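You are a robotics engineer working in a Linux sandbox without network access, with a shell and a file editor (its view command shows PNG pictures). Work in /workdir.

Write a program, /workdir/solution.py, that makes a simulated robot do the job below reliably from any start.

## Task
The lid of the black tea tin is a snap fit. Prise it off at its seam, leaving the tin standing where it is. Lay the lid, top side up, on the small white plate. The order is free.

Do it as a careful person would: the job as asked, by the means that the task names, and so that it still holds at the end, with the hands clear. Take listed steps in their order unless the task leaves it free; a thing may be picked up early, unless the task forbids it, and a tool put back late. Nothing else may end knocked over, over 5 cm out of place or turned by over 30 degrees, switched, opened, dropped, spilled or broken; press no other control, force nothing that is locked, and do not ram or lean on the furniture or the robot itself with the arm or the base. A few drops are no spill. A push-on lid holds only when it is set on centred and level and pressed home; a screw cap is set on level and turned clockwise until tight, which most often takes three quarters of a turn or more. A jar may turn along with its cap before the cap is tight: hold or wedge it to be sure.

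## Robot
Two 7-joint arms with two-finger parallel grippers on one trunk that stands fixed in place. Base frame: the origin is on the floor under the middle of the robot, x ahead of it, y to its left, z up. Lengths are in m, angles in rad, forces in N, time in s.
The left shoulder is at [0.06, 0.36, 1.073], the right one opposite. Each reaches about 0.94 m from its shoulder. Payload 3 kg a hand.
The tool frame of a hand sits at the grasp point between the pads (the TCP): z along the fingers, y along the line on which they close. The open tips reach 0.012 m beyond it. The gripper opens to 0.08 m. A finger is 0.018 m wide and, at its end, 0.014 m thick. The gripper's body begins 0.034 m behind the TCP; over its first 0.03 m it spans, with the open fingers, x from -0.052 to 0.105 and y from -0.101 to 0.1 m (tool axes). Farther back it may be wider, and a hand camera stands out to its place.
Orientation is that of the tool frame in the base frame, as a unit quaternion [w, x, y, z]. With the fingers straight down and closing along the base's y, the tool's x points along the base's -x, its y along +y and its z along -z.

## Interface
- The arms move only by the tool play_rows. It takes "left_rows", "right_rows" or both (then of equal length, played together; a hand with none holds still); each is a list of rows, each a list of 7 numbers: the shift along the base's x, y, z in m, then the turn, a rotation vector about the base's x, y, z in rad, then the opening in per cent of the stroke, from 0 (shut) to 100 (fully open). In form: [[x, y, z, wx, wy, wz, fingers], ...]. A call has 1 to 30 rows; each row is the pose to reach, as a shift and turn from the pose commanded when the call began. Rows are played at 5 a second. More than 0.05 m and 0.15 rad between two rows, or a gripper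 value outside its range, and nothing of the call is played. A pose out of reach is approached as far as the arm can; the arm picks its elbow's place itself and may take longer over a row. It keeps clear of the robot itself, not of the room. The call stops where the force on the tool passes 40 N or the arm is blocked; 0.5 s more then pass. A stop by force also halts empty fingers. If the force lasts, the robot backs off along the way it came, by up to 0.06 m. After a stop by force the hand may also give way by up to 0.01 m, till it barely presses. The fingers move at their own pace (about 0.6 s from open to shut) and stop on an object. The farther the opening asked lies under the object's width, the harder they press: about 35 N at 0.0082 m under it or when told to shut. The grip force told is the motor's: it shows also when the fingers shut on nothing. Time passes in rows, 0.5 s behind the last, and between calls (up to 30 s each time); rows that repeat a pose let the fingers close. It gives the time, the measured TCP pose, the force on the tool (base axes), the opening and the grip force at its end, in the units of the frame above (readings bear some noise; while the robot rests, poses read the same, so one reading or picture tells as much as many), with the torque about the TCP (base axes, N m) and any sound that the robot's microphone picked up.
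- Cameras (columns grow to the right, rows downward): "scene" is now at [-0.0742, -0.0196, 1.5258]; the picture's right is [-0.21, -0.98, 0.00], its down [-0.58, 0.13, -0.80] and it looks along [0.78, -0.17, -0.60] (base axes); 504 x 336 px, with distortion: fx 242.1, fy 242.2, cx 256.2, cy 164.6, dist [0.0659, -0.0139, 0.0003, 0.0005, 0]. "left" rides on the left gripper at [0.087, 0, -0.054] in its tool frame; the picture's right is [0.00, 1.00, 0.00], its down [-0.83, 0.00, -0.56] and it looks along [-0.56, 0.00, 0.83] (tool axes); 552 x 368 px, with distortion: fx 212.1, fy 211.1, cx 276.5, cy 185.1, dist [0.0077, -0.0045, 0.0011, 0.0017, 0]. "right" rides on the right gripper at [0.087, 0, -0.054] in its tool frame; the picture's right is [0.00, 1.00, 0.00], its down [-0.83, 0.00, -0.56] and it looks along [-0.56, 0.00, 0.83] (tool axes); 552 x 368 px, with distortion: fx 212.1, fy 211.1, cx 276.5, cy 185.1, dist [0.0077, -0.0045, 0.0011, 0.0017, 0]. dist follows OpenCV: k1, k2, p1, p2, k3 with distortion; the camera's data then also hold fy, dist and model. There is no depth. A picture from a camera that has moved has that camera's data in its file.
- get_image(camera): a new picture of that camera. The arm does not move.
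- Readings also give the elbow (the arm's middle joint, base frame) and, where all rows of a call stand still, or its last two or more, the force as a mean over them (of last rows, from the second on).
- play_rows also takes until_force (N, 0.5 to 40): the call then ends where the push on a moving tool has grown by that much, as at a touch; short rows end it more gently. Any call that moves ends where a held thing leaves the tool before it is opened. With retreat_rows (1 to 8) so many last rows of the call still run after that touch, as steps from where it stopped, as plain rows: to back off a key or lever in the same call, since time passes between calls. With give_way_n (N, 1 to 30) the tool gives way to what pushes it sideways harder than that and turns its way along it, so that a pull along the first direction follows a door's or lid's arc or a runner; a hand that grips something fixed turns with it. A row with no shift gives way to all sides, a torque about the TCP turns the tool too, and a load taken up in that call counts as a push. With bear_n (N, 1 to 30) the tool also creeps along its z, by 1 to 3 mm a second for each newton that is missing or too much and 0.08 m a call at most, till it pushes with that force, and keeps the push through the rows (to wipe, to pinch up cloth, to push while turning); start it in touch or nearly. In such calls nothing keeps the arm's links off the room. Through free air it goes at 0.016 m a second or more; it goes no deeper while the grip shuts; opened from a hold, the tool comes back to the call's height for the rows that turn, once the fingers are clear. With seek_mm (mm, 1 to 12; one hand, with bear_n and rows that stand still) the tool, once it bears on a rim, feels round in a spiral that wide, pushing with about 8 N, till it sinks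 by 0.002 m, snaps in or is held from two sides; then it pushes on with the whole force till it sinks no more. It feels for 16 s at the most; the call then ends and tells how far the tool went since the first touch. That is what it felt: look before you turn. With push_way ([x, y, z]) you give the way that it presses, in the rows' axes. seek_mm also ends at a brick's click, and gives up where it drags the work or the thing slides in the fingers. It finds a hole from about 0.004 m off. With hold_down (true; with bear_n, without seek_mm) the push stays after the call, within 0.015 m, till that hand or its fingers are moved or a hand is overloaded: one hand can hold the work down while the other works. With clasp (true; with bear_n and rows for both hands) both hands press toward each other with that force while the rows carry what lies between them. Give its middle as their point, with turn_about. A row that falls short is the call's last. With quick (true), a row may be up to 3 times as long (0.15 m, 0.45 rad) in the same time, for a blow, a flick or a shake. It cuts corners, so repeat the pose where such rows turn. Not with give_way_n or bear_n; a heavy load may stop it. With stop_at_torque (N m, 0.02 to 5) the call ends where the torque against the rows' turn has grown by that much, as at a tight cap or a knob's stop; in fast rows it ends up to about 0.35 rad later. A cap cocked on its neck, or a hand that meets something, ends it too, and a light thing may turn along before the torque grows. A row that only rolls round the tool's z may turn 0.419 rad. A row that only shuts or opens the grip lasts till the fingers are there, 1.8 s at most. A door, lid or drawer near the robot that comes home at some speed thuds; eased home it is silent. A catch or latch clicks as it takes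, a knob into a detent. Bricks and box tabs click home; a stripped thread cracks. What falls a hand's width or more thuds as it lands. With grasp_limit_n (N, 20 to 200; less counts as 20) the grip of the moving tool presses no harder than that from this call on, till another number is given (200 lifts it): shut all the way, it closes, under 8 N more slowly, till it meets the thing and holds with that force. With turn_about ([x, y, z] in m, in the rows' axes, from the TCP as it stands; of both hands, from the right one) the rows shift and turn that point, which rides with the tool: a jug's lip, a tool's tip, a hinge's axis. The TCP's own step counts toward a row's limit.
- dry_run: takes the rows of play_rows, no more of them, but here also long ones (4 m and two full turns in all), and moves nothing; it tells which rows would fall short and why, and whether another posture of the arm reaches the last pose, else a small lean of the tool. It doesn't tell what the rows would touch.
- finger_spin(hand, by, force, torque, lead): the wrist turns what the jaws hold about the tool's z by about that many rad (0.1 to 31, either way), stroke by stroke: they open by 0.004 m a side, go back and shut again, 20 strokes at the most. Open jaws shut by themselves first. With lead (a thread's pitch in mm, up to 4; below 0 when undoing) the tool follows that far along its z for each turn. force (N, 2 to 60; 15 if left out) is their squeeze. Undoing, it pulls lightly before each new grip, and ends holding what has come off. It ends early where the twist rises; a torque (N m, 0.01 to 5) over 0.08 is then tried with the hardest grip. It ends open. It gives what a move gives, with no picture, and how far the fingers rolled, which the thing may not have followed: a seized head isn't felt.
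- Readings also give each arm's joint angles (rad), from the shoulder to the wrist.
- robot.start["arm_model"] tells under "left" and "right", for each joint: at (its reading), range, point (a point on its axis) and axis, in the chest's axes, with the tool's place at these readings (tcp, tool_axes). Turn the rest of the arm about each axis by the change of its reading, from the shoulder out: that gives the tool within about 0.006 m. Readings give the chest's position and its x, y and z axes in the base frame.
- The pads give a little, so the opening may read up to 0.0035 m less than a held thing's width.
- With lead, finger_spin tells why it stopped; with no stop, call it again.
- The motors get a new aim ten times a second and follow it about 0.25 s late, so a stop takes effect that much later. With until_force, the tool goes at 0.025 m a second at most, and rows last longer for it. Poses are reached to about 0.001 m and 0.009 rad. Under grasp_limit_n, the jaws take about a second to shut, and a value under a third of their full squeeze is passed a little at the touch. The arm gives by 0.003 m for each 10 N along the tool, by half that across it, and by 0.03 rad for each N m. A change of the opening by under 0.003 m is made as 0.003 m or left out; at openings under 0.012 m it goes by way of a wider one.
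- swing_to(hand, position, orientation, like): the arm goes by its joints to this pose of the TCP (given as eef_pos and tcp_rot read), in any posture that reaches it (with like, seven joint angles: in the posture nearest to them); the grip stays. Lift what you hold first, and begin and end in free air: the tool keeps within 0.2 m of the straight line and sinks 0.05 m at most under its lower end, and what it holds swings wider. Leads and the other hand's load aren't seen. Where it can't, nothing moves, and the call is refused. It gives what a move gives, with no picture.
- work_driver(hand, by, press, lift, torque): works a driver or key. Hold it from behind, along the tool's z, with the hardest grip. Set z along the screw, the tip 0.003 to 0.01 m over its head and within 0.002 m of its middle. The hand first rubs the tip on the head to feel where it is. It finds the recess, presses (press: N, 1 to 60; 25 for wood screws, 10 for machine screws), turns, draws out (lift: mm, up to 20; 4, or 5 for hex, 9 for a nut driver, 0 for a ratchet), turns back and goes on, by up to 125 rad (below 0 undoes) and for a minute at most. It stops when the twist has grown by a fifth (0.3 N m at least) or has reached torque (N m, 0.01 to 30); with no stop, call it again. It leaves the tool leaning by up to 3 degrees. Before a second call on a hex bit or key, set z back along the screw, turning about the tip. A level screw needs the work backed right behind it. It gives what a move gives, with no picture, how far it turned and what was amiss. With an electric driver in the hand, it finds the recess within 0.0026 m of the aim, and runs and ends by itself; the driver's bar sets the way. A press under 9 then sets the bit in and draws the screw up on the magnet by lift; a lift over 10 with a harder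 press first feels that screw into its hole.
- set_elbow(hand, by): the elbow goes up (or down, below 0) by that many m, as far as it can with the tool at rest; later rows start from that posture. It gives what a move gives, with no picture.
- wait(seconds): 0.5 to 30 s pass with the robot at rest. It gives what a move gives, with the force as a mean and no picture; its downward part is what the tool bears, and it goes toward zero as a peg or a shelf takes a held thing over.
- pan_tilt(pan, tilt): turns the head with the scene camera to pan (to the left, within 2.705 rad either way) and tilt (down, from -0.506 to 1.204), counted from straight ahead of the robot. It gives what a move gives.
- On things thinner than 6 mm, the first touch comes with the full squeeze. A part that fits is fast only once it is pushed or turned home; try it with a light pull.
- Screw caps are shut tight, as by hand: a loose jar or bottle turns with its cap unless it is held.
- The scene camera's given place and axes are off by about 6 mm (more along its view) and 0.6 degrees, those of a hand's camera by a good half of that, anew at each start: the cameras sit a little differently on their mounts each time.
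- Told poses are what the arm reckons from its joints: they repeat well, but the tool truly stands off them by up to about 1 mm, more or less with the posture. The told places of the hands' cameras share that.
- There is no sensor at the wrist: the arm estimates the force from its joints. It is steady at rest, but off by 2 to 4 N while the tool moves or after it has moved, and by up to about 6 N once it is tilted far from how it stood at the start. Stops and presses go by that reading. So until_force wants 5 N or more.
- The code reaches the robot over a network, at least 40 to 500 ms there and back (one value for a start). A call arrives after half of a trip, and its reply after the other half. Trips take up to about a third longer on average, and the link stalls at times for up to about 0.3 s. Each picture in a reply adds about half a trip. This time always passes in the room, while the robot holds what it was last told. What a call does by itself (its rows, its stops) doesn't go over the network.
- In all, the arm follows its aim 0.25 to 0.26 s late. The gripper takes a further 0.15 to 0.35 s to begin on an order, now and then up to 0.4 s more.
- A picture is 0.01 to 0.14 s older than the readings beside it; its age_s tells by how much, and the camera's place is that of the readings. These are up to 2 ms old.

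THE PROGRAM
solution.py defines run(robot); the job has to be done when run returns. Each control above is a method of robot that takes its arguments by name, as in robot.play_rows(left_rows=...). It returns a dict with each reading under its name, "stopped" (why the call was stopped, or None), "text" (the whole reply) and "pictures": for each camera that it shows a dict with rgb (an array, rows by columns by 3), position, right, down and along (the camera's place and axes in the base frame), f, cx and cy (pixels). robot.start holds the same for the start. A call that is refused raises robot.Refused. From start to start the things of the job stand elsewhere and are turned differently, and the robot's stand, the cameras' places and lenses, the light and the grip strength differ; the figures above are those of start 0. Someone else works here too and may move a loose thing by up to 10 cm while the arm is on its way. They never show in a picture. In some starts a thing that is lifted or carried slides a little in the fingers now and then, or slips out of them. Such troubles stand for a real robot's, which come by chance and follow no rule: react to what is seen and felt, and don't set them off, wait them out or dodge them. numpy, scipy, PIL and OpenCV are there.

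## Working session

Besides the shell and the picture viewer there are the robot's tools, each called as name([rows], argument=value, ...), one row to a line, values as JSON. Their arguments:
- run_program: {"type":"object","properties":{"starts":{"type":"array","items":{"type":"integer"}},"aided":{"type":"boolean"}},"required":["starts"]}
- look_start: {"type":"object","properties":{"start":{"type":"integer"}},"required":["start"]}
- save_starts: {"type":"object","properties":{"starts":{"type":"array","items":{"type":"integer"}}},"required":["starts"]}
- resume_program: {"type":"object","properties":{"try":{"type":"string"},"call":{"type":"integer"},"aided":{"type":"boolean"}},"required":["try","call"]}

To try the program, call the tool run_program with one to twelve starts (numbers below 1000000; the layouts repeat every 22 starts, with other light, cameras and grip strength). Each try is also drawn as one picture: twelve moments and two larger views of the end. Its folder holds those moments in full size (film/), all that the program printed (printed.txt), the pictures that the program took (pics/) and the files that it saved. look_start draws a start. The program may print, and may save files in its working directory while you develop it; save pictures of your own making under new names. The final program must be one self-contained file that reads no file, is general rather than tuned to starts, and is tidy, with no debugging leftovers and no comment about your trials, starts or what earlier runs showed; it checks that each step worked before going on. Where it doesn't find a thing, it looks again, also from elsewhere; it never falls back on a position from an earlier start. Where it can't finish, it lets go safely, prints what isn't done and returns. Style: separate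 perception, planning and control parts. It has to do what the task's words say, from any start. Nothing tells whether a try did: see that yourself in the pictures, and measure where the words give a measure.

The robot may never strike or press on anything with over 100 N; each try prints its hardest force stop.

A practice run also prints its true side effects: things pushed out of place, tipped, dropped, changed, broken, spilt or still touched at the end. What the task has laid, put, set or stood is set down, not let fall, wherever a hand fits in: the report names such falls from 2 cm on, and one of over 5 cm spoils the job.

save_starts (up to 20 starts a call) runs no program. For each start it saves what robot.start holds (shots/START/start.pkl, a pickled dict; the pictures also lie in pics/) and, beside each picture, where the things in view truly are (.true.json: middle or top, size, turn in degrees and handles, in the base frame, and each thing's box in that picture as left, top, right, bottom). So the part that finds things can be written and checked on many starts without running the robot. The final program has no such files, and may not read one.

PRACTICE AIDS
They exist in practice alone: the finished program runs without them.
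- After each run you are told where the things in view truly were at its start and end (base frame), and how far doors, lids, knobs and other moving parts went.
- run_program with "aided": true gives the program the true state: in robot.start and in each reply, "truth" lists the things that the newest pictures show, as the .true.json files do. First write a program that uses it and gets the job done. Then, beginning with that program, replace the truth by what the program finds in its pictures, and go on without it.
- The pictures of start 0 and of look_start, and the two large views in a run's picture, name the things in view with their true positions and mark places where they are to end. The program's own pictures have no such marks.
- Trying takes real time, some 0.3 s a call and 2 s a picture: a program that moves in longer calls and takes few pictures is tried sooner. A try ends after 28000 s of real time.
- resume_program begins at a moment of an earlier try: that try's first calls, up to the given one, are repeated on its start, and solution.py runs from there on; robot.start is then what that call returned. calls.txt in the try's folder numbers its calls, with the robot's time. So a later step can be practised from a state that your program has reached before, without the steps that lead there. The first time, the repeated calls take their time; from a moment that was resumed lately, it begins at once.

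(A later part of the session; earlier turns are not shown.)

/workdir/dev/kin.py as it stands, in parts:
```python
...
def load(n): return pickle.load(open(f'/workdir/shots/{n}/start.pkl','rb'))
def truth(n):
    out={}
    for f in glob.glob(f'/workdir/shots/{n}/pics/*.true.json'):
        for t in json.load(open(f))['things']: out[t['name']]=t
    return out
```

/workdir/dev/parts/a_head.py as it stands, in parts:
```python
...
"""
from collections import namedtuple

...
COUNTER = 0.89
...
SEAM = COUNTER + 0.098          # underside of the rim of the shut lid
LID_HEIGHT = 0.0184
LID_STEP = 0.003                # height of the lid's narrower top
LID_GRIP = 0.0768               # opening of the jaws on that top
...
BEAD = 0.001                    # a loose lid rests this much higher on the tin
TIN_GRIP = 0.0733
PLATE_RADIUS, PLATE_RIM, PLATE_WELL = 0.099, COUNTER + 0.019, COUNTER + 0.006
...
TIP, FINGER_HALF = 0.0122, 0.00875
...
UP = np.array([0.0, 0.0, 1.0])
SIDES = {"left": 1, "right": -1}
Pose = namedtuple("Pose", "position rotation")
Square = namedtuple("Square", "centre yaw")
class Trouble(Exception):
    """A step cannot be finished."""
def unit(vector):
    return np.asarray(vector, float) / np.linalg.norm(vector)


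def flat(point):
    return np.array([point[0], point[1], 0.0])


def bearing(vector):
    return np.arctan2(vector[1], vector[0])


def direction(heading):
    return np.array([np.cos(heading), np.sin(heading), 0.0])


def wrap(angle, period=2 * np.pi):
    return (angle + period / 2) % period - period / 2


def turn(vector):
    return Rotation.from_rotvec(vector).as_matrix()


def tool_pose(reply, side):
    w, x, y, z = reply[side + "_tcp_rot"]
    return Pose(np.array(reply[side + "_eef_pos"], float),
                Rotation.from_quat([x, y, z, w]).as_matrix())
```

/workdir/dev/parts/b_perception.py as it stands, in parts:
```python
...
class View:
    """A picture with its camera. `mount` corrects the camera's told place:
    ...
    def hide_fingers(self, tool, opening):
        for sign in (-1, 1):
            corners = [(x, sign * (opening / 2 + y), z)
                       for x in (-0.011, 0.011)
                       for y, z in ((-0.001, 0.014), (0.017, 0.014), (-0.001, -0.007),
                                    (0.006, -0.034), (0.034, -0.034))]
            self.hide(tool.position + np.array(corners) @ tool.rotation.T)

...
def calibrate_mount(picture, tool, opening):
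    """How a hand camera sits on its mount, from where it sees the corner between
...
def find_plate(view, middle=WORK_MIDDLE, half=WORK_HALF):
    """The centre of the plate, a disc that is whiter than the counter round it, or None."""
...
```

```bash
cd /workdir; cat > dev/parts/c_planning.py <<'EOF'

# ------------------------------------------------------------------ planning

STAGE_HEIGHT = COUNTER + 0.31   # the arms swing at this height only
TIN_TOP = SEAM + LID_HEIGHT + BEAD
PITCHES = np.radians([80, 70, 60, 52, 45, 38])

Approach = namedtuple("Approach", "side heading pitch posture")
Drop = namedtuple("Drop", "spot heading")


class ArmModel:
    """Kinematics of one arm, for many postures at once."""

    def __init__(self, start, side):
        model = start["arm_model"][side]
        axes, chest = np.array(start["chest axes"]).T, np.array(start["chest position"])
        self.side = side
        self.zero = np.array(model["at"])
        self.low, self.high = np.array(model["range"]).T
        self.points = np.array(model["point"]) @ axes.T + chest
        self.axes = np.array([unit(a) for a in model["axis"]]) @ axes.T
        self.tool = Pose(axes @ model["tcp"] + chest, axes @ np.array(model["tool_axes"]).T)
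        self.shoulder = self.points[0]
        self.seeds = np.random.default_rng(0).uniform(
            [-1.2, -0.3, -1.0, 1.0, -2.6, 0.0, -3.3], [1.2, 1.0, 1.0, 2.6, 2.6, 1.6, 1.7], (40, 7))

    def forward(self, postures):
        """Tool poses, and a point on and the direction of each joint's axis."""
        rotation, shift = np.tile(np.eye(3), (len(postures), 1, 1)), np.zeros((len(postures), 3))
        points, axes = [], []
        for point, axis, angles in zip(self.points, self.axes, (postures - self.zero).T):
            points.append(rotation @ point + shift)
            axes.append(rotation @ axis)
            rotation = rotation @ turn(np.outer(angles, axis))
            shift = points[-1] - rotation @ point
        tool = Pose(rotation @ self.tool.position + shift, rotation @ self.tool.rotation)
        return tool, np.stack(points, 1), np.stack(axes, 1)

    def linearise(self, postures, pose):
        tool, points, axes = self.forward(postures)
        twist = Rotation.from_matrix(pose.rotation @ tool.rotation.transpose(0, 2, 1)).as_rotvec()
        jacobian = np.concatenate([np.cross(axes, tool.position[:, None] - points), 0.2 * axes], 2)
        return np.c_[pose.position - tool.position, 0.2 * twist], jacobian.transpose(0, 2, 1)

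    def solve(self, pose, postures, rounds):
        """Postures for a pose, found near the given ones and kept off the joint limits."""
        for left in range(rounds, 0, -1):
            error, jacobian = self.linearise(postures, pose)
            push = 0.3 * (postures.clip(self.low + 0.5, self.high - 0.5) - postures) * (left > 4)
            damping = (1e-4 + 0.05 * (error ** 2).sum(1))[:, None, None] * np.eye(6)
            transposed = jacobian.transpose(0, 2, 1)
            rest = error[..., None] - jacobian @ push[..., None]
            step = push + (transposed @ np.linalg.solve(jacobian @ transposed + damping, rest))[..., 0]
            step /= np.maximum(1, np.abs(step).max(1, keepdims=True) / 0.5)
            postures = (postures + step).clip(self.low, self.high)
        return postures

    def clearance(self, postures, tin):
        """Least gap between forearm, wrist or palm and the counter's things or the tin."""
        tool, points, axes = self.forward(postures)
        wrist = points[:, 4]
        forearm = axes[:, 4] * np.sign(((points[:, 3] - wrist) * axes[:, 4]).sum(1, keepdims=True))
        balls = [(wrist + t * forearm, 0.055) for t in (0.08, 0.16, 0.24, 0.32)]
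        balls += [(wrist + t * axes[:, 5], 0.05) for t in (-0.07, -0.035, 0, 0.035, 0.07)]
        balls += [(tool.position - t * tool.rotation[..., 2], 0.046) for t in (0.12, 0.16, 0.2, 0.25)]
        balls += [(tool.position + tool.rotation @ [0, y, -0.065], 0.034) for y in (-0.07, -0.035, 0, 0.035, 0.07)]
        centres, radii = np.stack([b[0] for b in balls], 1), np.array([b[1] for b in balls])
        gaps = centres[..., 2] - (PLATE_RIM + 0.002)
        if tin is not None:
            beside = np.linalg.norm((centres - tin)[..., :2], axis=-1) - 0.053
            gaps = np.minimum(gaps, np.hypot(beside.clip(0), (centres[..., 2] - TIN_TOP).clip(0)))
        return (gaps - radii).min(1)

    def stretch_left(self, pose):
        """How much farther the arm could stretch at a pose, at best."""
        to_shoulder = self.shoulder - (pose.position - 0.207 * pose.rotation[:, 2])
        along = to_shoulder @ pose.rotation[:, 2]
        return 0.7195 - np.hypot(along, np.sqrt(to_shoulder @ to_shoulder - along ** 2) - 0.088)

    def follow(self, path, tin=None, posture=None):
        """The ease with which the arm follows a path (1: at ease, under 0: not at
        all) and the posture to begin it in."""
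        stretch = min(self.stretch_left(pose) for pose in path) / 0.025
        if stretch < 0:
            return -1.0, None
        postures = self.seeds if posture is None else np.array([posture])
        first = postures = self.solve(path[0], postures, 40)
        ease = np.full(len(postures), min(stretch, 1.0))
        for pose in path:
            postures = self.solve(pose, postures, 14)
            error, _ = self.linearise(postures, pose)
            limits = np.minimum(postures - self.low, self.high - postures).min(1) / 0.4
            ease = np.minimum.reduce([ease, limits, self.clearance(postures, tin) / 0.02])
            ease[np.linalg.norm(error, axis=1) > 0.001] = -1
        elbow_height = self.forward(first)[1][:, 3, 2]
        best = np.argmax(ease + 2 * elbow_height * (ease > 0))
        return ease[best], first[best]


def tool_rotation(heading, pitch):
    """Fingers along the heading and pitched down, jaws level, camera on top."""
    ahead = direction(heading)
    z = ahead * np.cos(pitch) - UP * np.sin(pitch)
    x = ahead * np.sin(pitch) + UP * np.cos(pitch)
    return np.column_stack([x, np.cross(z, x), z])


def shifted(pose, shift):
    return Pose(pose.position + shift, pose.rotation)


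def at_height(pose, height):
    return Pose(flat(pose.position) + height * UP, pose.rotation)


def park_pose(side):
    return Pose(np.array([0.36, 0.52 * SIDES[side], STAGE_HEIGHT + 0.02]), np.diag([-1.0, 1.0, -1.0]))


def face_headings(arm, square):
    """Headings square to a thing's faces, the one most in line with the arm first."""
    radial = bearing(square.centre - arm.shoulder)
    off = wrap(square.yaw - radial, np.pi / 2)
    return radial + off, radial + off - np.copysign(np.pi / 2, off)


def nearest_face(square, heading):
    return heading + wrap(square.yaw - heading, np.pi / 2)


def prise_path(lid, heading):
    """Stage, look-out, in front of the tin, round the tin, and just under the rim."""
    ahead = direction(heading)
    grip = Pose(flat(lid.centre) - 0.024 * ahead + (SEAM - FINGER_HALF - 0.001) * UP, tool_rotation(heading, 0))
    return [at_height(shifted(grip, -0.10 * ahead), STAGE_HEIGHT), shifted(grip, 0.07 * UP - 0.06 * ahead),
            shifted(grip, -0.004 * UP - 0.05 * ahead), shifted(grip, -0.004 * UP), grip]


def levered(grip, angle):
    """The gripping pose pitched about the middle of the pads."""
    pads = grip.rotation @ [0, 0, 0.004]
    pitch = turn(-angle * grip.rotation[:, 1])
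    return Pose(grip.position + pads - pitch @ pads, pitch @ grip.rotation)


def plan_prise(arms, lid):
    options = []
    for arm in arms:
        for heading in face_headings(arm, lid):
            path = prise_path(lid, heading)
            ease, posture = arm.follow(path + [levered(path[-1], a) for a in (0.25, 0.5)])
            options.append((ease + 0.01 * arm.stretch_left(path[-1]), Approach(arm.side, heading, 0.0, posture)))
    ease, approach = max(options, key=lambda option: option[0])
    if ease < 0.05:
        raise Trouble("no hand reaches the tin's seam")
    return approach


def hold_pose(top, heading, pitch):
    """Where the fingertips stand on the lid's shoulders, `top` being the middle of its top."""
    ahead = TIP * np.cos(pitch) - FINGER_HALF * np.sin(pitch)
    below = TIP * np.sin(pitch) + FINGER_HALF * np.cos(pitch)
    return Pose(top - (ahead + 0.006) * direction(heading) + (below - LID_STEP) * UP, tool_rotation(heading, pitch))


def carry_height(pitch):
    """Height of the tool at which the held lid passes over the tin."""
    return hold_pose((TIN_TOP + LID_HEIGHT + 0.008) * UP, 0, pitch).position[2]


def pick_path(lid, heading, pitch):
    """Stage, look-out, just over the lid, and on it."""
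    hold = hold_pose(lid.centre, heading, pitch)
    return [at_height(shifted(hold, -0.09 * direction(heading)), STAGE_HEIGHT),
            shifted(hold, 0.05 * UP), shifted(hold, 0.010 * UP), hold]


def drop_path(drop, pitch):
    """High over a spot, low over it, and with the lid lying on it."""
    down = hold_pose(drop.spot + LID_HEIGHT * UP, drop.heading, pitch)
    return [at_height(down, carry_height(pitch)), shifted(down, 0.03 * UP), down]


def between(start, end, share):
    twist = Rotation.from_matrix(end.rotation @ start.rotation.T).as_rotvec()
    return Pose(start.position + share * (end.position - start.position), turn(share * twist) @ start.rotation)


def drops_on(arm, spot, shortfall):
    """Ways to lay the lid on a spot, or that much nearer to the arm."""
    radial = bearing(spot - arm.shoulder)
    return [Drop(spot - shortfall * direction(radial), radial + off) for off in (0, 0.4, -0.4, 0.8, -0.8)]


def plan_leg(arm, lid, spot, tin, shortfall, least_ease):
    """One hand's way with the lid to a spot, as steep as can be: approach and drop, or None."""
    for pitch in PITCHES:
        for heading in face_headings(arm, lid):
            pick = pick_path(lid, heading, pitch)
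            pick.append(at_height(pick[-1], carry_height(pitch)))
            ease, posture = arm.follow(pick, tin)
            if ease < least_ease:
                continue
            for drop in drops_on(arm, spot, shortfall):
                path = drop_path(drop, pitch)
                path = pick + [between(pick[-1], path[0], 0.5)] + path
                if arm.follow(path, tin, posture)[0] >= least_ease:
                    return Approach(arm.side, heading, pitch, posture), drop
    return None


def relay_spots(tin, plate, refused):
    """Free places on the counter between the arms, the handiest first."""
    spots = [np.array([x, y, COUNTER]) for x in (0.72, 0.76, 0.80) for y in np.arange(-0.12, 0.13, 0.03)]
    keep_off = [(tin, 0.15), (plate, PLATE_RADIUS + 0.08)] + [(spot, 0.07) for spot in refused]
    return sorted((s for s in spots if all(np.linalg.norm(flat(s - p)) > gap for p, gap in keep_off)),
                  key=lambda s: np.hypot(s[0], abs(s[1]) + 0.3))


def plan_carry(arms, lid, plate, tin, refused):
    """The next leg of the lid's way: straight to the plate or, where that is too
    far, to a place where the other hand can take over."""
    well = flat(plate) + PLATE_WELL * UP
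    arms = sorted(arms, key=lambda arm: np.linalg.norm(well - arm.shoulder))
    for shortfall, least_ease in ((0, 0.6), (0.008, 0.35), (0.016, 0.2), (0.025, 0.1), (0.035, 0.05)):
        for arm in arms:
            leg = plan_leg(arm, lid, well, tin, shortfall, least_ease)
            if leg:
                return leg
        for spot in relay_spots(tin, plate, refused)[:4]:
            for first, second in (arms, arms[::-1]):
                leg = plan_leg(first, lid, spot, tin, 0, least_ease)
                if leg and plan_leg(second, Square(spot + LID_HEIGHT * UP, leg[1].heading), well, tin,
                                    shortfall, least_ease):
                    return leg
    raise Trouble("no hand can take the lid to the plate")

EOF
cat dev/parts/a_head.py dev/parts/b_perception.py dev/parts/c_planning.py > dev/percep.py
cat > /tmp/t.py <<'EOF'
import sys,time; sys.path.insert(0,'/workdir/dev')
from kin import load,truth
from percep import *
np.set_printoptions(precision=2,suppress=True,linewidth=160)
for n in range(22):
    s=load(n); T=truth(n); L=np.array(T['lid']['centre']); P=np.array(T['side plate']['centre']); t0=time.time()
    arms=[ArmModel(s,h) for h in SIDES]; A={a.side:a for a in arms}
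    lid=Square(flat(L)+TIN_TOP*UP,np.radians(T['lid']['yaw']))
    a=plan_prise(arms,lid); line='%2d prise %5s %4.0f'%(n,a.side,np.degrees(a.heading-bearing(L-A[a.side].shoulder)))
    for k in range(3):
        try: a,d=plan_carry(arms,lid,P,L,[])
        except Trouble as e: line+=str(e); break
        line+=' | %5s p%.0f off%4.0f -> %s %3.0f short %.0f'%(a.side,np.degrees(a.pitch),np.degrees(a.heading-bearing(lid.centre-A[a.side].shoulder)),d.spot[:2],np.degrees(d.heading-bearing(d.spot-A[a.side].shoulder)),1000*np.linalg.norm(flat(d.spot-P)))
        if d.spot[2]>COUNTER+0.001: break
        lid=Square(d.spot+LID_HEIGHT*UP,d.heading)
    print(line,'%.1fs'%(time.time()-t0))
EOF
python3 /tmp/t.py
```

```text
 0 prise right  -70 |  left p52 off -16 -> [0.73 0.01]   0 short 0 0.3s
 1 prise right  -27 |  left p80 off  28 -> [0.82 0.24]   0 short 0 0.4s
 2 prise right  -75 |  left p70 off -19 -> [0.72 0.06]   0 short 0 0.4s
 3 prise  left  -41 |  left p45 off  49 -> [0.97 0.24]   0 short 0 1.1s
 4 prise right  -79 |  left p80 off -17 -> [0.82 0.27]   0 short 0 0.4s
 5 prise right   25 |  left p70 off  -9 -> [0.79 0.24]   0 short 0 0.3s
 6 prise  left  -38 |  left p45 off  52 -> [0.69 0.25]  23 short 0 0.5s
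 7 prise right  -23 | right p80 off -23 -> [0.67 0.06]   0 short 0 0.3s
 8 prise right   43 |  left p38 off   2 -> [0.94 0.14]   0 short 0 0.3s
 9 prise  left  -22 |  left p45 off  68 -> [0.95 0.23]   0 short 0 1.2s
10 prise right   31 |  left p60 off  -9 -> [0.84 0.28]   0 short 0 0.3s
11 prise right   40 |  left p70 off   5 -> [0.69 0.18]   0 short 0 0.3s
12 prise  left  -19 |  left p45 off -19 -> [0.94 0.12]   0 short 8 10.2s
13 prise right  -30 | right p52 off -30 -> [0.8  0.12]   0 short 0 0.8s
14 prise right   26 |  left p60 off -11 -> [0.7  0.21]   0 short 0 0.3s
15 prise right   39 | right p80 off -51 -> [0.72 0.  ]   0 short 242 |  left p45 off -33 -> [0.93 0.12]   0 short 0 2.5s
16 prise right   31 | right p38 off  31 -> [0.72 0.  ]   0 short 220 |  left p80 off -33 -> [0.84 0.18]   0 short 0 1.0s
17 prise right  -87 | right p70 off   3 -> [ 0.83 -0.05]   0 short 0 0.5s
18 prise right  -21 |  left p52 off  30 -> [0.9  0.29]   0 short 0 0.4s
19 prise right   38 |  left p60 off   5 -> [0.81 0.14]   0 short 0 0.4s
20 prise right  -75 | right p80 off  15 -> [0.72 0.  ]   0 short 305 |  left p52 off -33 -> [0.94 0.21]   0 short 0 1.8s
21 prise right  -23 | right p60 off -23 -> [ 0.92 -0.14]   0 short 35 38.1s
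```

```bash
cd /workdir; python3 - <<'EOF'
p='dev/parts/c_planning.py'; s=open(p).read()
s=s.replace("options.append((ease + 0.01 * arm.stretch_left(path[-1]), Approach(arm.side, heading, 0.0, posture)))",
"""aside = abs(heading - bearing(lid.centre - arm.shoulder))
            options.append((min(ease, 0.8) - 0.02 * aside, Approach(arm.side, heading, 0.0, posture)))""")
open(p,'w').write(s)
EOF
cat > dev/parts/d_control.py <<'EOF'

# ------------------------------------------------------------------- control

class Link:
    """Calls to the robot. Keeps the newest readings and whether the lid was last
    heard to pop off or to snap on."""

    def __init__(self, robot):
        self.robot, self.state, self.lid_loose = robot, robot.start, False

    def call(self, name, **arguments):
        try:
            reply = getattr(self.robot, name)(**arguments)
        except self.robot.Refused as refusal:
            raise Trouble(f"{name} was refused: {refusal}") from refusal
        self.state = {**self.state, **reply}
        for line in reply["text"].splitlines():
            if line.startswith("heard"):
                for sound in re.findall(r"pop|snap", line):
                    self.lid_loose = sound == "pop"
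        return reply

    def picture(self, camera):
        return self.call("get_image", camera=camera)["pictures"][camera]


class Hand:
    """One arm with its gripper and camera."""

    def __init__(self, link, side):
        self.link, self.side = link, side
        self.arm = ArmModel(link.state, side)
        self.aim, self.jaws = self.pose, 100.0
        self.mount = calibrate_mount(link.state["pictures"][side], self.pose, self.opening)

    @property
    def pose(self):
        return tool_pose(self.link.state, self.side)

    @property
    def opening(self):
        return self.link.state[self.side + "_opening"]

    @property
    def posture(self):
        return np.array(self.link.state[self.side + "_joint angles"])

    def look(self):
        view = View(self.link.picture(self.side), self.mount)
        view.hide_fingers(self.pose, self.opening)
        return view

    def row(self, pose):
        twist = Rotation.from_matrix(pose.rotation @ self.aim.rotation.T).as_rotvec()
        return [float(v) for v in (*(pose.position - self.aim.position), *twist, self.jaws)]

    def play(self, poses, **options):
        """Play poses as rows. Tells why they were stopped, or None."""
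        for first in range(0, len(poses), 30):
            batch = poses[first:first + 30]
            reply = self.link.call("play_rows", **{self.side + "_rows": [self.row(p) for p in batch]}, **options)
            if reply["stopped"]:
                self.aim = self.pose
                return reply["stopped"]
            self.aim = batch[-1]
        return None

    def line(self, pose, speed, rest=1):
        """Rows along the straight way to a pose."""
        row = self.row(pose)
        count = int(max(np.linalg.norm(row[:3]) / (0.2 * speed), np.linalg.norm(row[3:6]) / (0.6 * speed))) + 1
        return [between(self.aim, pose, k / count) for k in range(1, count + 1)] + [pose] * rest

    def move(self, pose, speed=0.2):
        stopped = self.play(self.line(pose, speed))
        if stopped or np.linalg.norm(self.pose.position - pose.position) > 0.008:
            self.aim = self.pose
            raise Trouble(f"the {self.side} hand did not get where it should ({stopped or 'fell short'})")

    def settle(self, pose, speed=0.1):
        """Move through free air and take out what error remains."""
        self.move(pose, speed)
        for _ in range(2):
            if np.linalg.norm(self.pose.position - pose.position) > 0.0007:
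                self.aim = Pose(self.pose.position, self.aim.rotation)
                self.move(pose)

    def lower_to_touch(self, depth):
        """Go down slowly; tells whether something was met within that depth."""
        return bool(self.play(self.line(shifted(self.aim, -depth * UP), 0.006), until_force=5))

    def set_jaws(self, opening):
        self.jaws = float(opening)
        self.play([self.aim] * 5)

    def swing(self, pose, posture=None):
        like = {} if posture is None else {"like": [float(q) for q in posture]}
        x, y, z, w = Rotation.from_matrix(pose.rotation).as_quat()
        reply = self.link.call("swing_to", hand=self.side, position=[float(v) for v in pose.position],
                               orientation=[float(v) for v in (w, x, y, z)], **like)
        self.aim = self.pose
        if reply["stopped"] or np.linalg.norm(self.pose.position - pose.position) > 0.01:
            raise Trouble(f"the {self.side} arm's swing ended early ({reply['stopped']})")
        self.aim = pose

    def rise(self):
        """Go up from the work to where the arm may swing."""
        if self.aim.position[2] < STAGE_HEIGHT - 0.02:
            back = -unit(flat(self.aim.position - self.arm.shoulder))
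            self.move(shifted(self.aim, 0.05 * UP), 0.1)
            self.move(at_height(shifted(self.aim, 0.06 * back), STAGE_HEIGHT))

    def park(self):
        parked = park_pose(self.side)
        if np.linalg.norm(self.aim.position - parked.position) > 0.01:
            if np.allclose(self.aim.rotation, parked.rotation, atol=0.1):
                self.move(parked)
            else:
                self.rise()
                self.swing(parked, self.arm.solve(parked, self.arm.zero[None], 40)[0])


class Job:
    """The steps of the job, each checked before the next."""

    def __init__(self, robot):
        self.link = Link(robot)
        self.hands = {side: Hand(self.link, side) for side in SIDES}
        self.arms = [hand.arm for hand in self.hands.values()]
        self.tin = None
        self.bad_spots = []
        self.lid_laid = False

    def views(self):
        """Views of the counter with both hands out of the way: the head's, then the hands'."""
        for hand in self.hands.values():
            hand.park()
        return [View(self.link.picture("scene"))] + [hand.look() for hand in self.hands.values()]

    def survey(self, top):
        scene, *near = self.views()
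        lid, plate = find_lid(scene, top), find_plate(scene)
        if lid is None or plate is None:
            raise Trouble("not found")
        for view in sorted(near, key=lambda v: -np.linalg.norm(v.position - lid.centre)):
            lid = find_lid(view, top, lid.centre, (0.05, 0.05)) or lid
        for view in sorted(near, key=lambda v: -np.linalg.norm(v.position - plate)):
            closer = find_plate(view, plate, (0.05, 0.05))
            plate = plate if closer is None else closer
        return lid, plate

    def stage(self, approach, pose):
        """Bring the chosen hand over the work, with the other one out of its way."""
        hand = self.hands[approach.side]
        for other in self.hands.values():
            if other is not hand:
                other.park()
        hand.rise()
        hand.swing(pose, approach.posture)
        return hand

    def sight(self, hand, lid, within):
        seen = find_lid(hand.look(), lid.centre[2], lid.centre, (within, within))
        if seen is None:
            raise Trouble("lid not seen")
        return seen

    def prise(self, lid):
        approach = plan_prise(self.arms, lid)
        hand = self.stage(approach, prise_path(lid, approach.heading)[0])
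        for index in (1, 2):
            lid = self.sight(hand, lid, 0.12)
            heading = nearest_face(lid, approach.heading)
            path = prise_path(lid, heading)
            hand.settle(path[index], 0.15)
        self.sight(hand, lid, 0.03)
        hand.move(path[3], 0.05)
        hand.move(path[4], 0.02)
        hand.set_jaws(0)
        if abs(hand.opening - TIN_GRIP) > 0.002:
            raise Trouble("grip")
        self.tin = lid.centre
        pressed = shifted(path[4], -0.002 * UP)
        popped = None
        for angle in np.radians(np.arange(6, 43, 6)):
            hand.play([levered(pressed, angle - a) for a in np.radians([4, 2, 0, 0])])
            if popped is None and self.link.lid_loose:
                popped = angle
            if popped is not None and angle > popped + 0.2:
                break
        hand.move(Pose(hand.pose.position, hand.aim.rotation))
        hand.set_jaws(95)
        hand.move(shifted(hand.aim, 0.003 * UP), 0.01)
        hand.move(shifted(hand.aim, -0.010 * UP), 0.01)
        hand.set_jaws(100)
        hand.move(shifted(hand.aim, -0.07 * direction(heading)), 0.07)
        return Square(flat(lid.centre) + TIN_TOP * UP, lid.yaw)

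    def pick(self, lid, approach):
        hand = self.stage(approach, pick_path(lid, approach.heading, approach.pitch)[0])
        for index in (1, 2, 2):
            lid = self.sight(hand, lid, 0.06)
            path = pick_path(lid, nearest_face(lid, approach.heading), approach.pitch)
            hand.settle(path[index])
        hand.move(shifted(path[3], 0.001 * UP), 0.01)
        hand.set_jaws(0)
        hand.set_jaws(100)
        hand.move(shifted(path[3], -0.0015 * UP), 0.005)
        hand.set_jaws(0)
        if abs(hand.opening - LID_GRIP) > 0.003:
            raise Trouble("grip")
        hand.move(shifted(path[3], 0.02 * UP), 0.02)
        hand.move(at_height(path[3], carry_height(approach.pitch)), 0.08)
        return hand

    def lay(self, hand, drop, pitch):
        path = drop_path(drop, pitch)
        hand.move(path[0], 0.12)
        hand.move(path[1], 0.1)
        view = hand.look()
        hand.move(shifted(path[2], 0.008 * UP), 0.04)
        hand.lower_to_touch(0.016)
        hand.set_jaws(100)
        hand.move(shifted(hand.aim, 0.015 * UP), 0.03)
        hand.move(shifted(hand.aim, 0.05 * UP), 0.1)
        return self.sight(hand, Square(drop.spot + LID_HEIGHT * UP, drop.heading), 0.05)

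    def do(self):
        lid, plate = self.survey(TIN_TOP - BEAD)
        lid = self.prise(lid)
        for _ in range(2):
            approach, drop = plan_carry(self.arms, lid, plate, self.tin, self.bad_spots)
            hand = self.pick(lid, approach)
            lid = self.lay(hand, drop, approach.pitch)
            if drop.spot[2] > COUNTER + 0.001:
                break
        self.views()


def run(robot):
    job = Job(robot)
    try:
        job.do()
    except Trouble as trouble:
        print("Not done:", trouble)
EOF
sed -i 's/^from collections import namedtuple/import re\nfrom collections import namedtuple/' dev/parts/a_head.py
cat > dev/parts/z_debug.py <<'EOF'


# ---- development logging
import pickle as _pk, sys as _sys
np.set_printoptions(precision=4, suppress=True, linewidth=200)
_T={}; _N=[0]; _V=[]
VERB=1
def _tr(name):
    t=_T.get(name)
    return '' if not t else '%s(%d %d %d-%d y%d t%d)'%(name[:3],round(t['centre'][0]*1000),round(t['centre'][1]*1000),round(t['foot_top_z'][0]*1000),round(t['foot_top_z'][1]*1000),t['yaw'],t['tilt'])
_call=Link.call
def _lcall(self,name,**a):
    r=_call(self,name,**a); _N[0]+=1
    for t in r.get('truth',[]) or []: _T[t['name']]=t
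    ex=[x[:110] for x in r['text'].split('\n') if not x.startswith(('left','right','chest','head p','clock'))]
    if ex and name!='get_image': print('  #%d t%.0f'%(_N[0],self.state['clock']),name,ex,_tr('lid'))
    return r
Link.call=_lcall
def _wrap_find(fn,name):
    def w(view,*a,**k):
        r=fn(view,*a,**k); t=_T.get(name); c=None if r is None else getattr(r,'centre',r)
        _V.append((name,{**view.picture,'rgb':np.asarray(view.picture['rgb'])},view.position,view.axes,view.free>0,a,t,None if r is None else tuple(r)))
        if c is None: s='none'
        elif t: s='err %.1f %.1f'%tuple((c-t['centre'])[:2]*1000)+(' yaw %.1f'%np.degrees(wrap(r.yaw-np.radians(t['yaw']),np.pi/2)) if name=='lid' else '')
        else: s='%.1f %.1f'%tuple(c[:2]*1000)+(' yaw %.1f'%np.degrees(r.yaw) if name=='lid' else '')
        if VERB>1 or c is None: print('  #%d v%d find %s camz %.2f:'%(_N[0],len(_V)-1,name,view.position[2]),s)
        return r
    return w
find_lid=_wrap_find(find_lid,'lid'); find_plate=_wrap_find(find_plate,'side plate')
_sj=Hand.set_jaws
def _set(self,o):
    _sj(self,o); s=self.link.state; e=self.aim.rotation[:,1]@(self.pose.position-self.aim.position)
    if VERB>1 or o==0: print('  #%d jaws %d %s o%.1f g%.0f z%.4f ez%.1f ey%.1f Fz%.1f'%(_N[0],o,self.side,self.opening*1000,s[self.side+'_grasp_force'],self.pose.position[2],(self.pose.position-self.aim.position)[2]*1000,e*1000,s[self.side+'_wrist_force'][2]),_tr('lid'))
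Hand.set_jaws=_set
_stage=Job.stage
def _st(self,ap,pose):
    print('#%d stage %s heading %.0f pitch %.0f'%(_N[0],ap.side,np.degrees(ap.heading),np.degrees(ap.pitch)))
    return _stage(self,ap,pose)
Job.stage=_st
_tinit=Trouble.__init__
def _ti(self,*a):
    _tinit(self,*a); print('  #%d !! %s'%(_N[0],type(self).__name__),str(a)[:150])
Trouble.__init__=_ti
_run=run
def run(robot):
    for t in robot.start.get('truth',[]) or []: _T[t['name']]=t
    try: _run(robot)
    finally:
        print('end',_tr('lid'),_tr('tea tin'))
        _pk.dump(_V,open('views.pkl','wb'))
EOF
cat > dev/build.sh <<'EOF'
#!/bin/bash
# build.sh [verbosity]  (no argument: the clean program)
cd /workdir/dev/parts
cat a_head.py b_perception.py c_planning.py d_control.py > /workdir/dev/percep.py
cp /workdir/dev/percep.py /workdir/solution.py
if [ -n "$1" ]; then sed "s/^VERB=1/VERB=$1/" z_debug.py >> /workdir/solution.py; fi
python3 -m py_compile /workdir/solution.py
EOF
chmod +x dev/build.sh; dev/build.sh 2
```

```text
(no output)
```

run_program(starts=[4,16], aided=true)

```text
start 4: the program ran to its end; ended at 94 s after 56 calls; force stops 0; side effects: none; picture: runs/028_start4/film.png
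truly, at the start (base frame, m): tea tin middle [0.644, -0.127, 0.946], turned 33.0 degrees; lid middle [0.644, -0.127, 0.997], turned 33.0 degrees; side plate middle [0.823, 0.273, 0.9], turned 82.0 degrees; gas range oven dial middle [0.555, 0.447, 0.803], turned to 0.0 degrees (shut 0.0, open 260.0); table spoon middle [0.802, -0.192, 0.895], turned -90.0 degrees
truly, at the end (base frame, m): tea tin middle [0.644, -0.127, 0.946], turned 31.0 degrees; lid middle [0.817, 0.276, 0.905], turned 83.0 degrees; side plate middle [0.823, 0.273, 0.9], turned 82.0 degrees
truly, parts that move: gas range oven dial turns from 0 (shut) to 260 (open) degrees: 0 at the start, 0 to 0 on the way, 0 at the end; pot cabinet drawer slides from 0 (shut) to 390 (open) mm: 0 at the start, 0 to 0 on the way, 0 at the end; gas range front right knob turns from 0 (shut) to 160 (open) degrees: 0 at the start, 0 to 0 on the way, 0 at the end
  #5 v0 find lid camz 1.54: err -17.2 2.5 yaw -0.7
  #5 v1 find side plate camz 1.54: err -12.1 -5.4
  #5 v2 find lid camz 1.27: none
  #5 v3 find lid camz 1.28: err -8.4 -6.8 yaw -0.7
  #5 v4 find side plate camz 1.28: err -9.4 -4.2
  #5 v5 find side plate camz 1.27: err -5.3 3.2
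#5 stage right heading -58 pitch 0
  #7 v6 find lid camz 1.29: err 1.6 -0.9 yaw -0.8
  #9 v7 find lid camz 1.14: err 0.4 -0.3 yaw -0.7
  #11 v8 find lid camz 1.06: err 0.3 -0.5 yaw -0.2
  #14 jaws 0 right o73.3 g28 z0.9778 ez-0.4 ey0.0 Fz1.9 lid(644 -127 988-1006 y33 t0)
  #16 t24 play_rows ['heard: pop'] lid(645 -127 988-1007 y32 t1)
  #20 jaws 95 right o76.4 g0 z0.9811 ez0.2 ey-0.2 Fz2.5 lid(644 -127 989-1010 y33 t2)
  #23 jaws 100 right o80.2 g0 z0.9740 ez0.1 ey-0.1 Fz2.9 lid(644 -127 989-1007 y33 t0)
#24 stage left heading -58 pitch 80
  #29 v9 find lid camz 1.26: err 1.3 -0.4 yaw -0.2
  #31 v10 find lid camz 1.13: err 1.0 1.5 yaw 0.4
  #33 v11 find lid camz 1.09: err 0.1 -0.7 yaw 0.2
  #36 jaws 0 left o76.8 g28 z1.0189 ez-0.0 ey-0.1 Fz-0.5 lid(644 -127 989-1008 y33 t1)
  #37 jaws 100 left o80.2 g0 z1.0189 ez-0.0 ey-0.1 Fz-0.5 lid(644 -127 989-1007 y33 t0)
  #39 jaws 0 left o76.8 g27 z1.0181 ez1.7 ey-0.0 Fz3.5 lid(644 -127 989-1007 y33 t0)
  #46 t80 play_rows ['stopped in row 10 (left hand): the force on the tool changed by as much as was asked; the commanded pose now l'] lid(817 276 896-914 y83 t0)
  #47 jaws 100 left o80.2 g0 z0.9249 ez0.1 ey0.0 Fz0.0 lid(817 276 896-914 y83 t0)
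  #50 v12 find lid camz 1.05: err 1.2 0.3 yaw 0.7
end lid(817 276 896-914 y83 t0) tea(644 -127 890-1003 y31 t0)

start 16: the program ran to its end; ended at 83 s after 51 calls; force stops 0; side effects: none; picture: runs/028_start16/film.png
truly, at the start (base frame, m): tea tin middle [0.961, -0.273, 0.946], turned -53.0 degrees; lid middle [0.961, -0.273, 0.997], turned -53.0 degrees; side plate middle [0.845, 0.181, 0.9], turned 107.0 degrees
truly, at the end (base frame, m): tea tin middle [0.961, -0.273, 0.946], turned -53.0 degrees; lid middle [0.72, 0.0, 0.899], turned -61.0 degrees; side plate middle [0.845, 0.181, 0.9], turned 107.0 degrees; pot cabinet drawer middle [0.762, -0.018, 0.762], slid to 0.0 (shut 0.0, open 0.39)
truly, parts that move: pot cabinet drawer slides from 0 (shut) to 390 (open) mm: 0 at the start, 0 to 0 on the way, 0 at the end
  #5 v0 find lid camz 1.55: err -6.8 0.6 yaw -5.0
  #5 v1 find side plate camz 1.55: err -3.8 -4.0
  #5 v2 find lid camz 1.28: none
  #5 v3 find lid camz 1.28: err -20.5 -1.5 yaw -1.0
  #5 v4 find side plate camz 1.28: err -3.7 2.2
  #5 v5 find side plate camz 1.28: none
#5 stage right heading 36 pitch 0
  #7 v6 find lid camz 1.29: err -0.3 0.5 yaw 0.1
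  #9 v7 find lid camz 1.13: err -0.7 0.3 yaw -0.0
  #11 v8 find lid camz 1.06: err -4.0 -2.7 yaw -0.0
  #14 jaws 0 right o73.4 g29 z0.9781 ez-0.1 ey-0.2 Fz2.2 lid(961 -272 988-1006 y-53 t0)
  #16 t25 play_rows ['heard: pop'] lid(960 -273 989-1007 y-54 t0)
  #20 jaws 95 right o76.3 g0 z0.9814 ez0.0 ey0.0 Fz1.8 lid(961 -273 989-1010 y-52 t2)
  #23 jaws 100 right o80.0 g0 z0.9739 ez-0.5 ey0.3 Fz2.7 lid(961 -273 989-1007 y-52 t0)
#24 stage right heading 37 pitch 38
  #28 v9 find lid camz 1.30: err 0.1 -0.3 yaw -0.4
  #30 v10 find lid camz 1.17: err -0.5 -0.2 yaw 0.2
  #32 v11 find lid camz 1.13: err -0.6 -0.3 yaw 0.0
  #35 jaws 0 right o76.6 g29 z1.0200 ez0.2 ey0.4 Fz1.4 lid(961 -273 989-1007 y-52 t0)
  #36 jaws 100 right o80.0 g0 z1.0200 ez0.2 ey0.5 Fz1.4 lid(961 -273 989-1007 y-52 t0)
  #38 jaws 0 right o76.8 g29 z1.0191 ez1.8 ey0.4 Fz4.6 lid(961 -274 989-1008 y-52 t0)
  #45 t74 play_rows ['stopped in row 11 (right hand): the force on the tool changed by as much as was asked; the commanded pose now '] lid(720 0 890-908 y-61 t0)
  #46 jaws 100 right o80.0 g0 z0.9198 ez0.0 ey0.0 Fz1.7 lid(720 0 890-908 y-61 t0)
  #49 v12 find lid camz 1.09: err -0.1 -0.1 yaw -0.4
#49 stage left heading -61 pitch 80
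  #51 !! Trouble ('the right hand did not get where it should (fell short)',)
Not done: the right hand did not get where it should (fell short)
end lid(720 0 890-908 y-61 t0) tea(961 -273 890-1003 y-53 t0)
```

```bash
cd /workdir; tail -4 runs/028_start16/calls.txt; ls runs/028_start16; cat > /tmp/e.py <<'EOF'
def run(robot):
    print(robot.start['text'])
EOF
cp /tmp/e.py solution.py
```

```text
48 79.1 s play_rows
49 79.3 s get_image
50 81.2 s play_rows
51 83.0 s play_rows
calls.txt
film
film.png
pics
printed.txt
solution.py
views.pkl
```

resume_program(try="028_start16", call=51)

```text
start 16: the program ran to its end; ended at 83 s after 0 calls; force stops 0; side effects: none; picture: runs/029_start16/film.png
truly, at the start (base frame, m): tea tin middle [0.961, -0.273, 0.946], turned -53.0 degrees; lid middle [0.961, -0.273, 0.997], turned -53.0 degrees; side plate middle [0.845, 0.181, 0.9], turned 107.0 degrees
truly, at the end (base frame, m): tea tin middle [0.961, -0.273, 0.946], turned -53.0 degrees; lid middle [0.72, 0.0, 0.899], turned -61.0 degrees; side plate middle [0.845, 0.181, 0.9], turned 107.0 degrees; pot cabinet drawer middle [0.762, -0.018, 0.762], slid to 0.0 (shut 0.0, open 0.39)
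truly, parts that move: pot cabinet drawer slides from 0 (shut) to 390 (open) mm: 0 at the start, 0 to 0 on the way, 0 at the end
clock: 83.0
left_eef_pos: [0.36, 0.5201, 1.2202]
left_tcp_rot: [0.0, 0.0, 1.0, 0.0]
left_wrist_force: [-0.1, -0.3, -0.3]
left_torque: [0.02, -0.08, -0.15]
left_opening: 0.08
left_grasp_force: 0.0
left_joint angles: [0.108, -0.768, -0.403, 2.311, -0.278, 1.557, -0.187]
left_elbow: [-0.1009, 0.4101, 1.3531]
right_eef_pos: [0.6881, -0.0176, 1.1062]
right_tcp_rot: [-0.107, 0.872, 0.222, 0.423]
right_wrist_force: [1.1, 1.8, 0.2]
right_torque: [-0.1, 0.21, -0.16]
right_opening: 0.08
right_grasp_force: 0.2
right_joint angles: [1.655, 0.661, -1.262, 1.89, 1.562, 0.391, 2.08]
right_elbow: [0.1199, -0.1399, 1.3068]
right hand out of reach, approached as far as the arm can: row 3 (row 3: joint 7 at its end (1 is at the shoulder); short by 0.029 m and 0.0 rad)
right joints allow a turn about the tool's z of: [0.0, -5.585]
chest position: [0.0001, -0.0001, 1.0731]
chest axes: [[1.0, 0.0, 0.0], [0.0, 1.0, 0.0], [0.0, 0.0, 1.0]]
head pan, tilt: [-0.108, 0.393]
```

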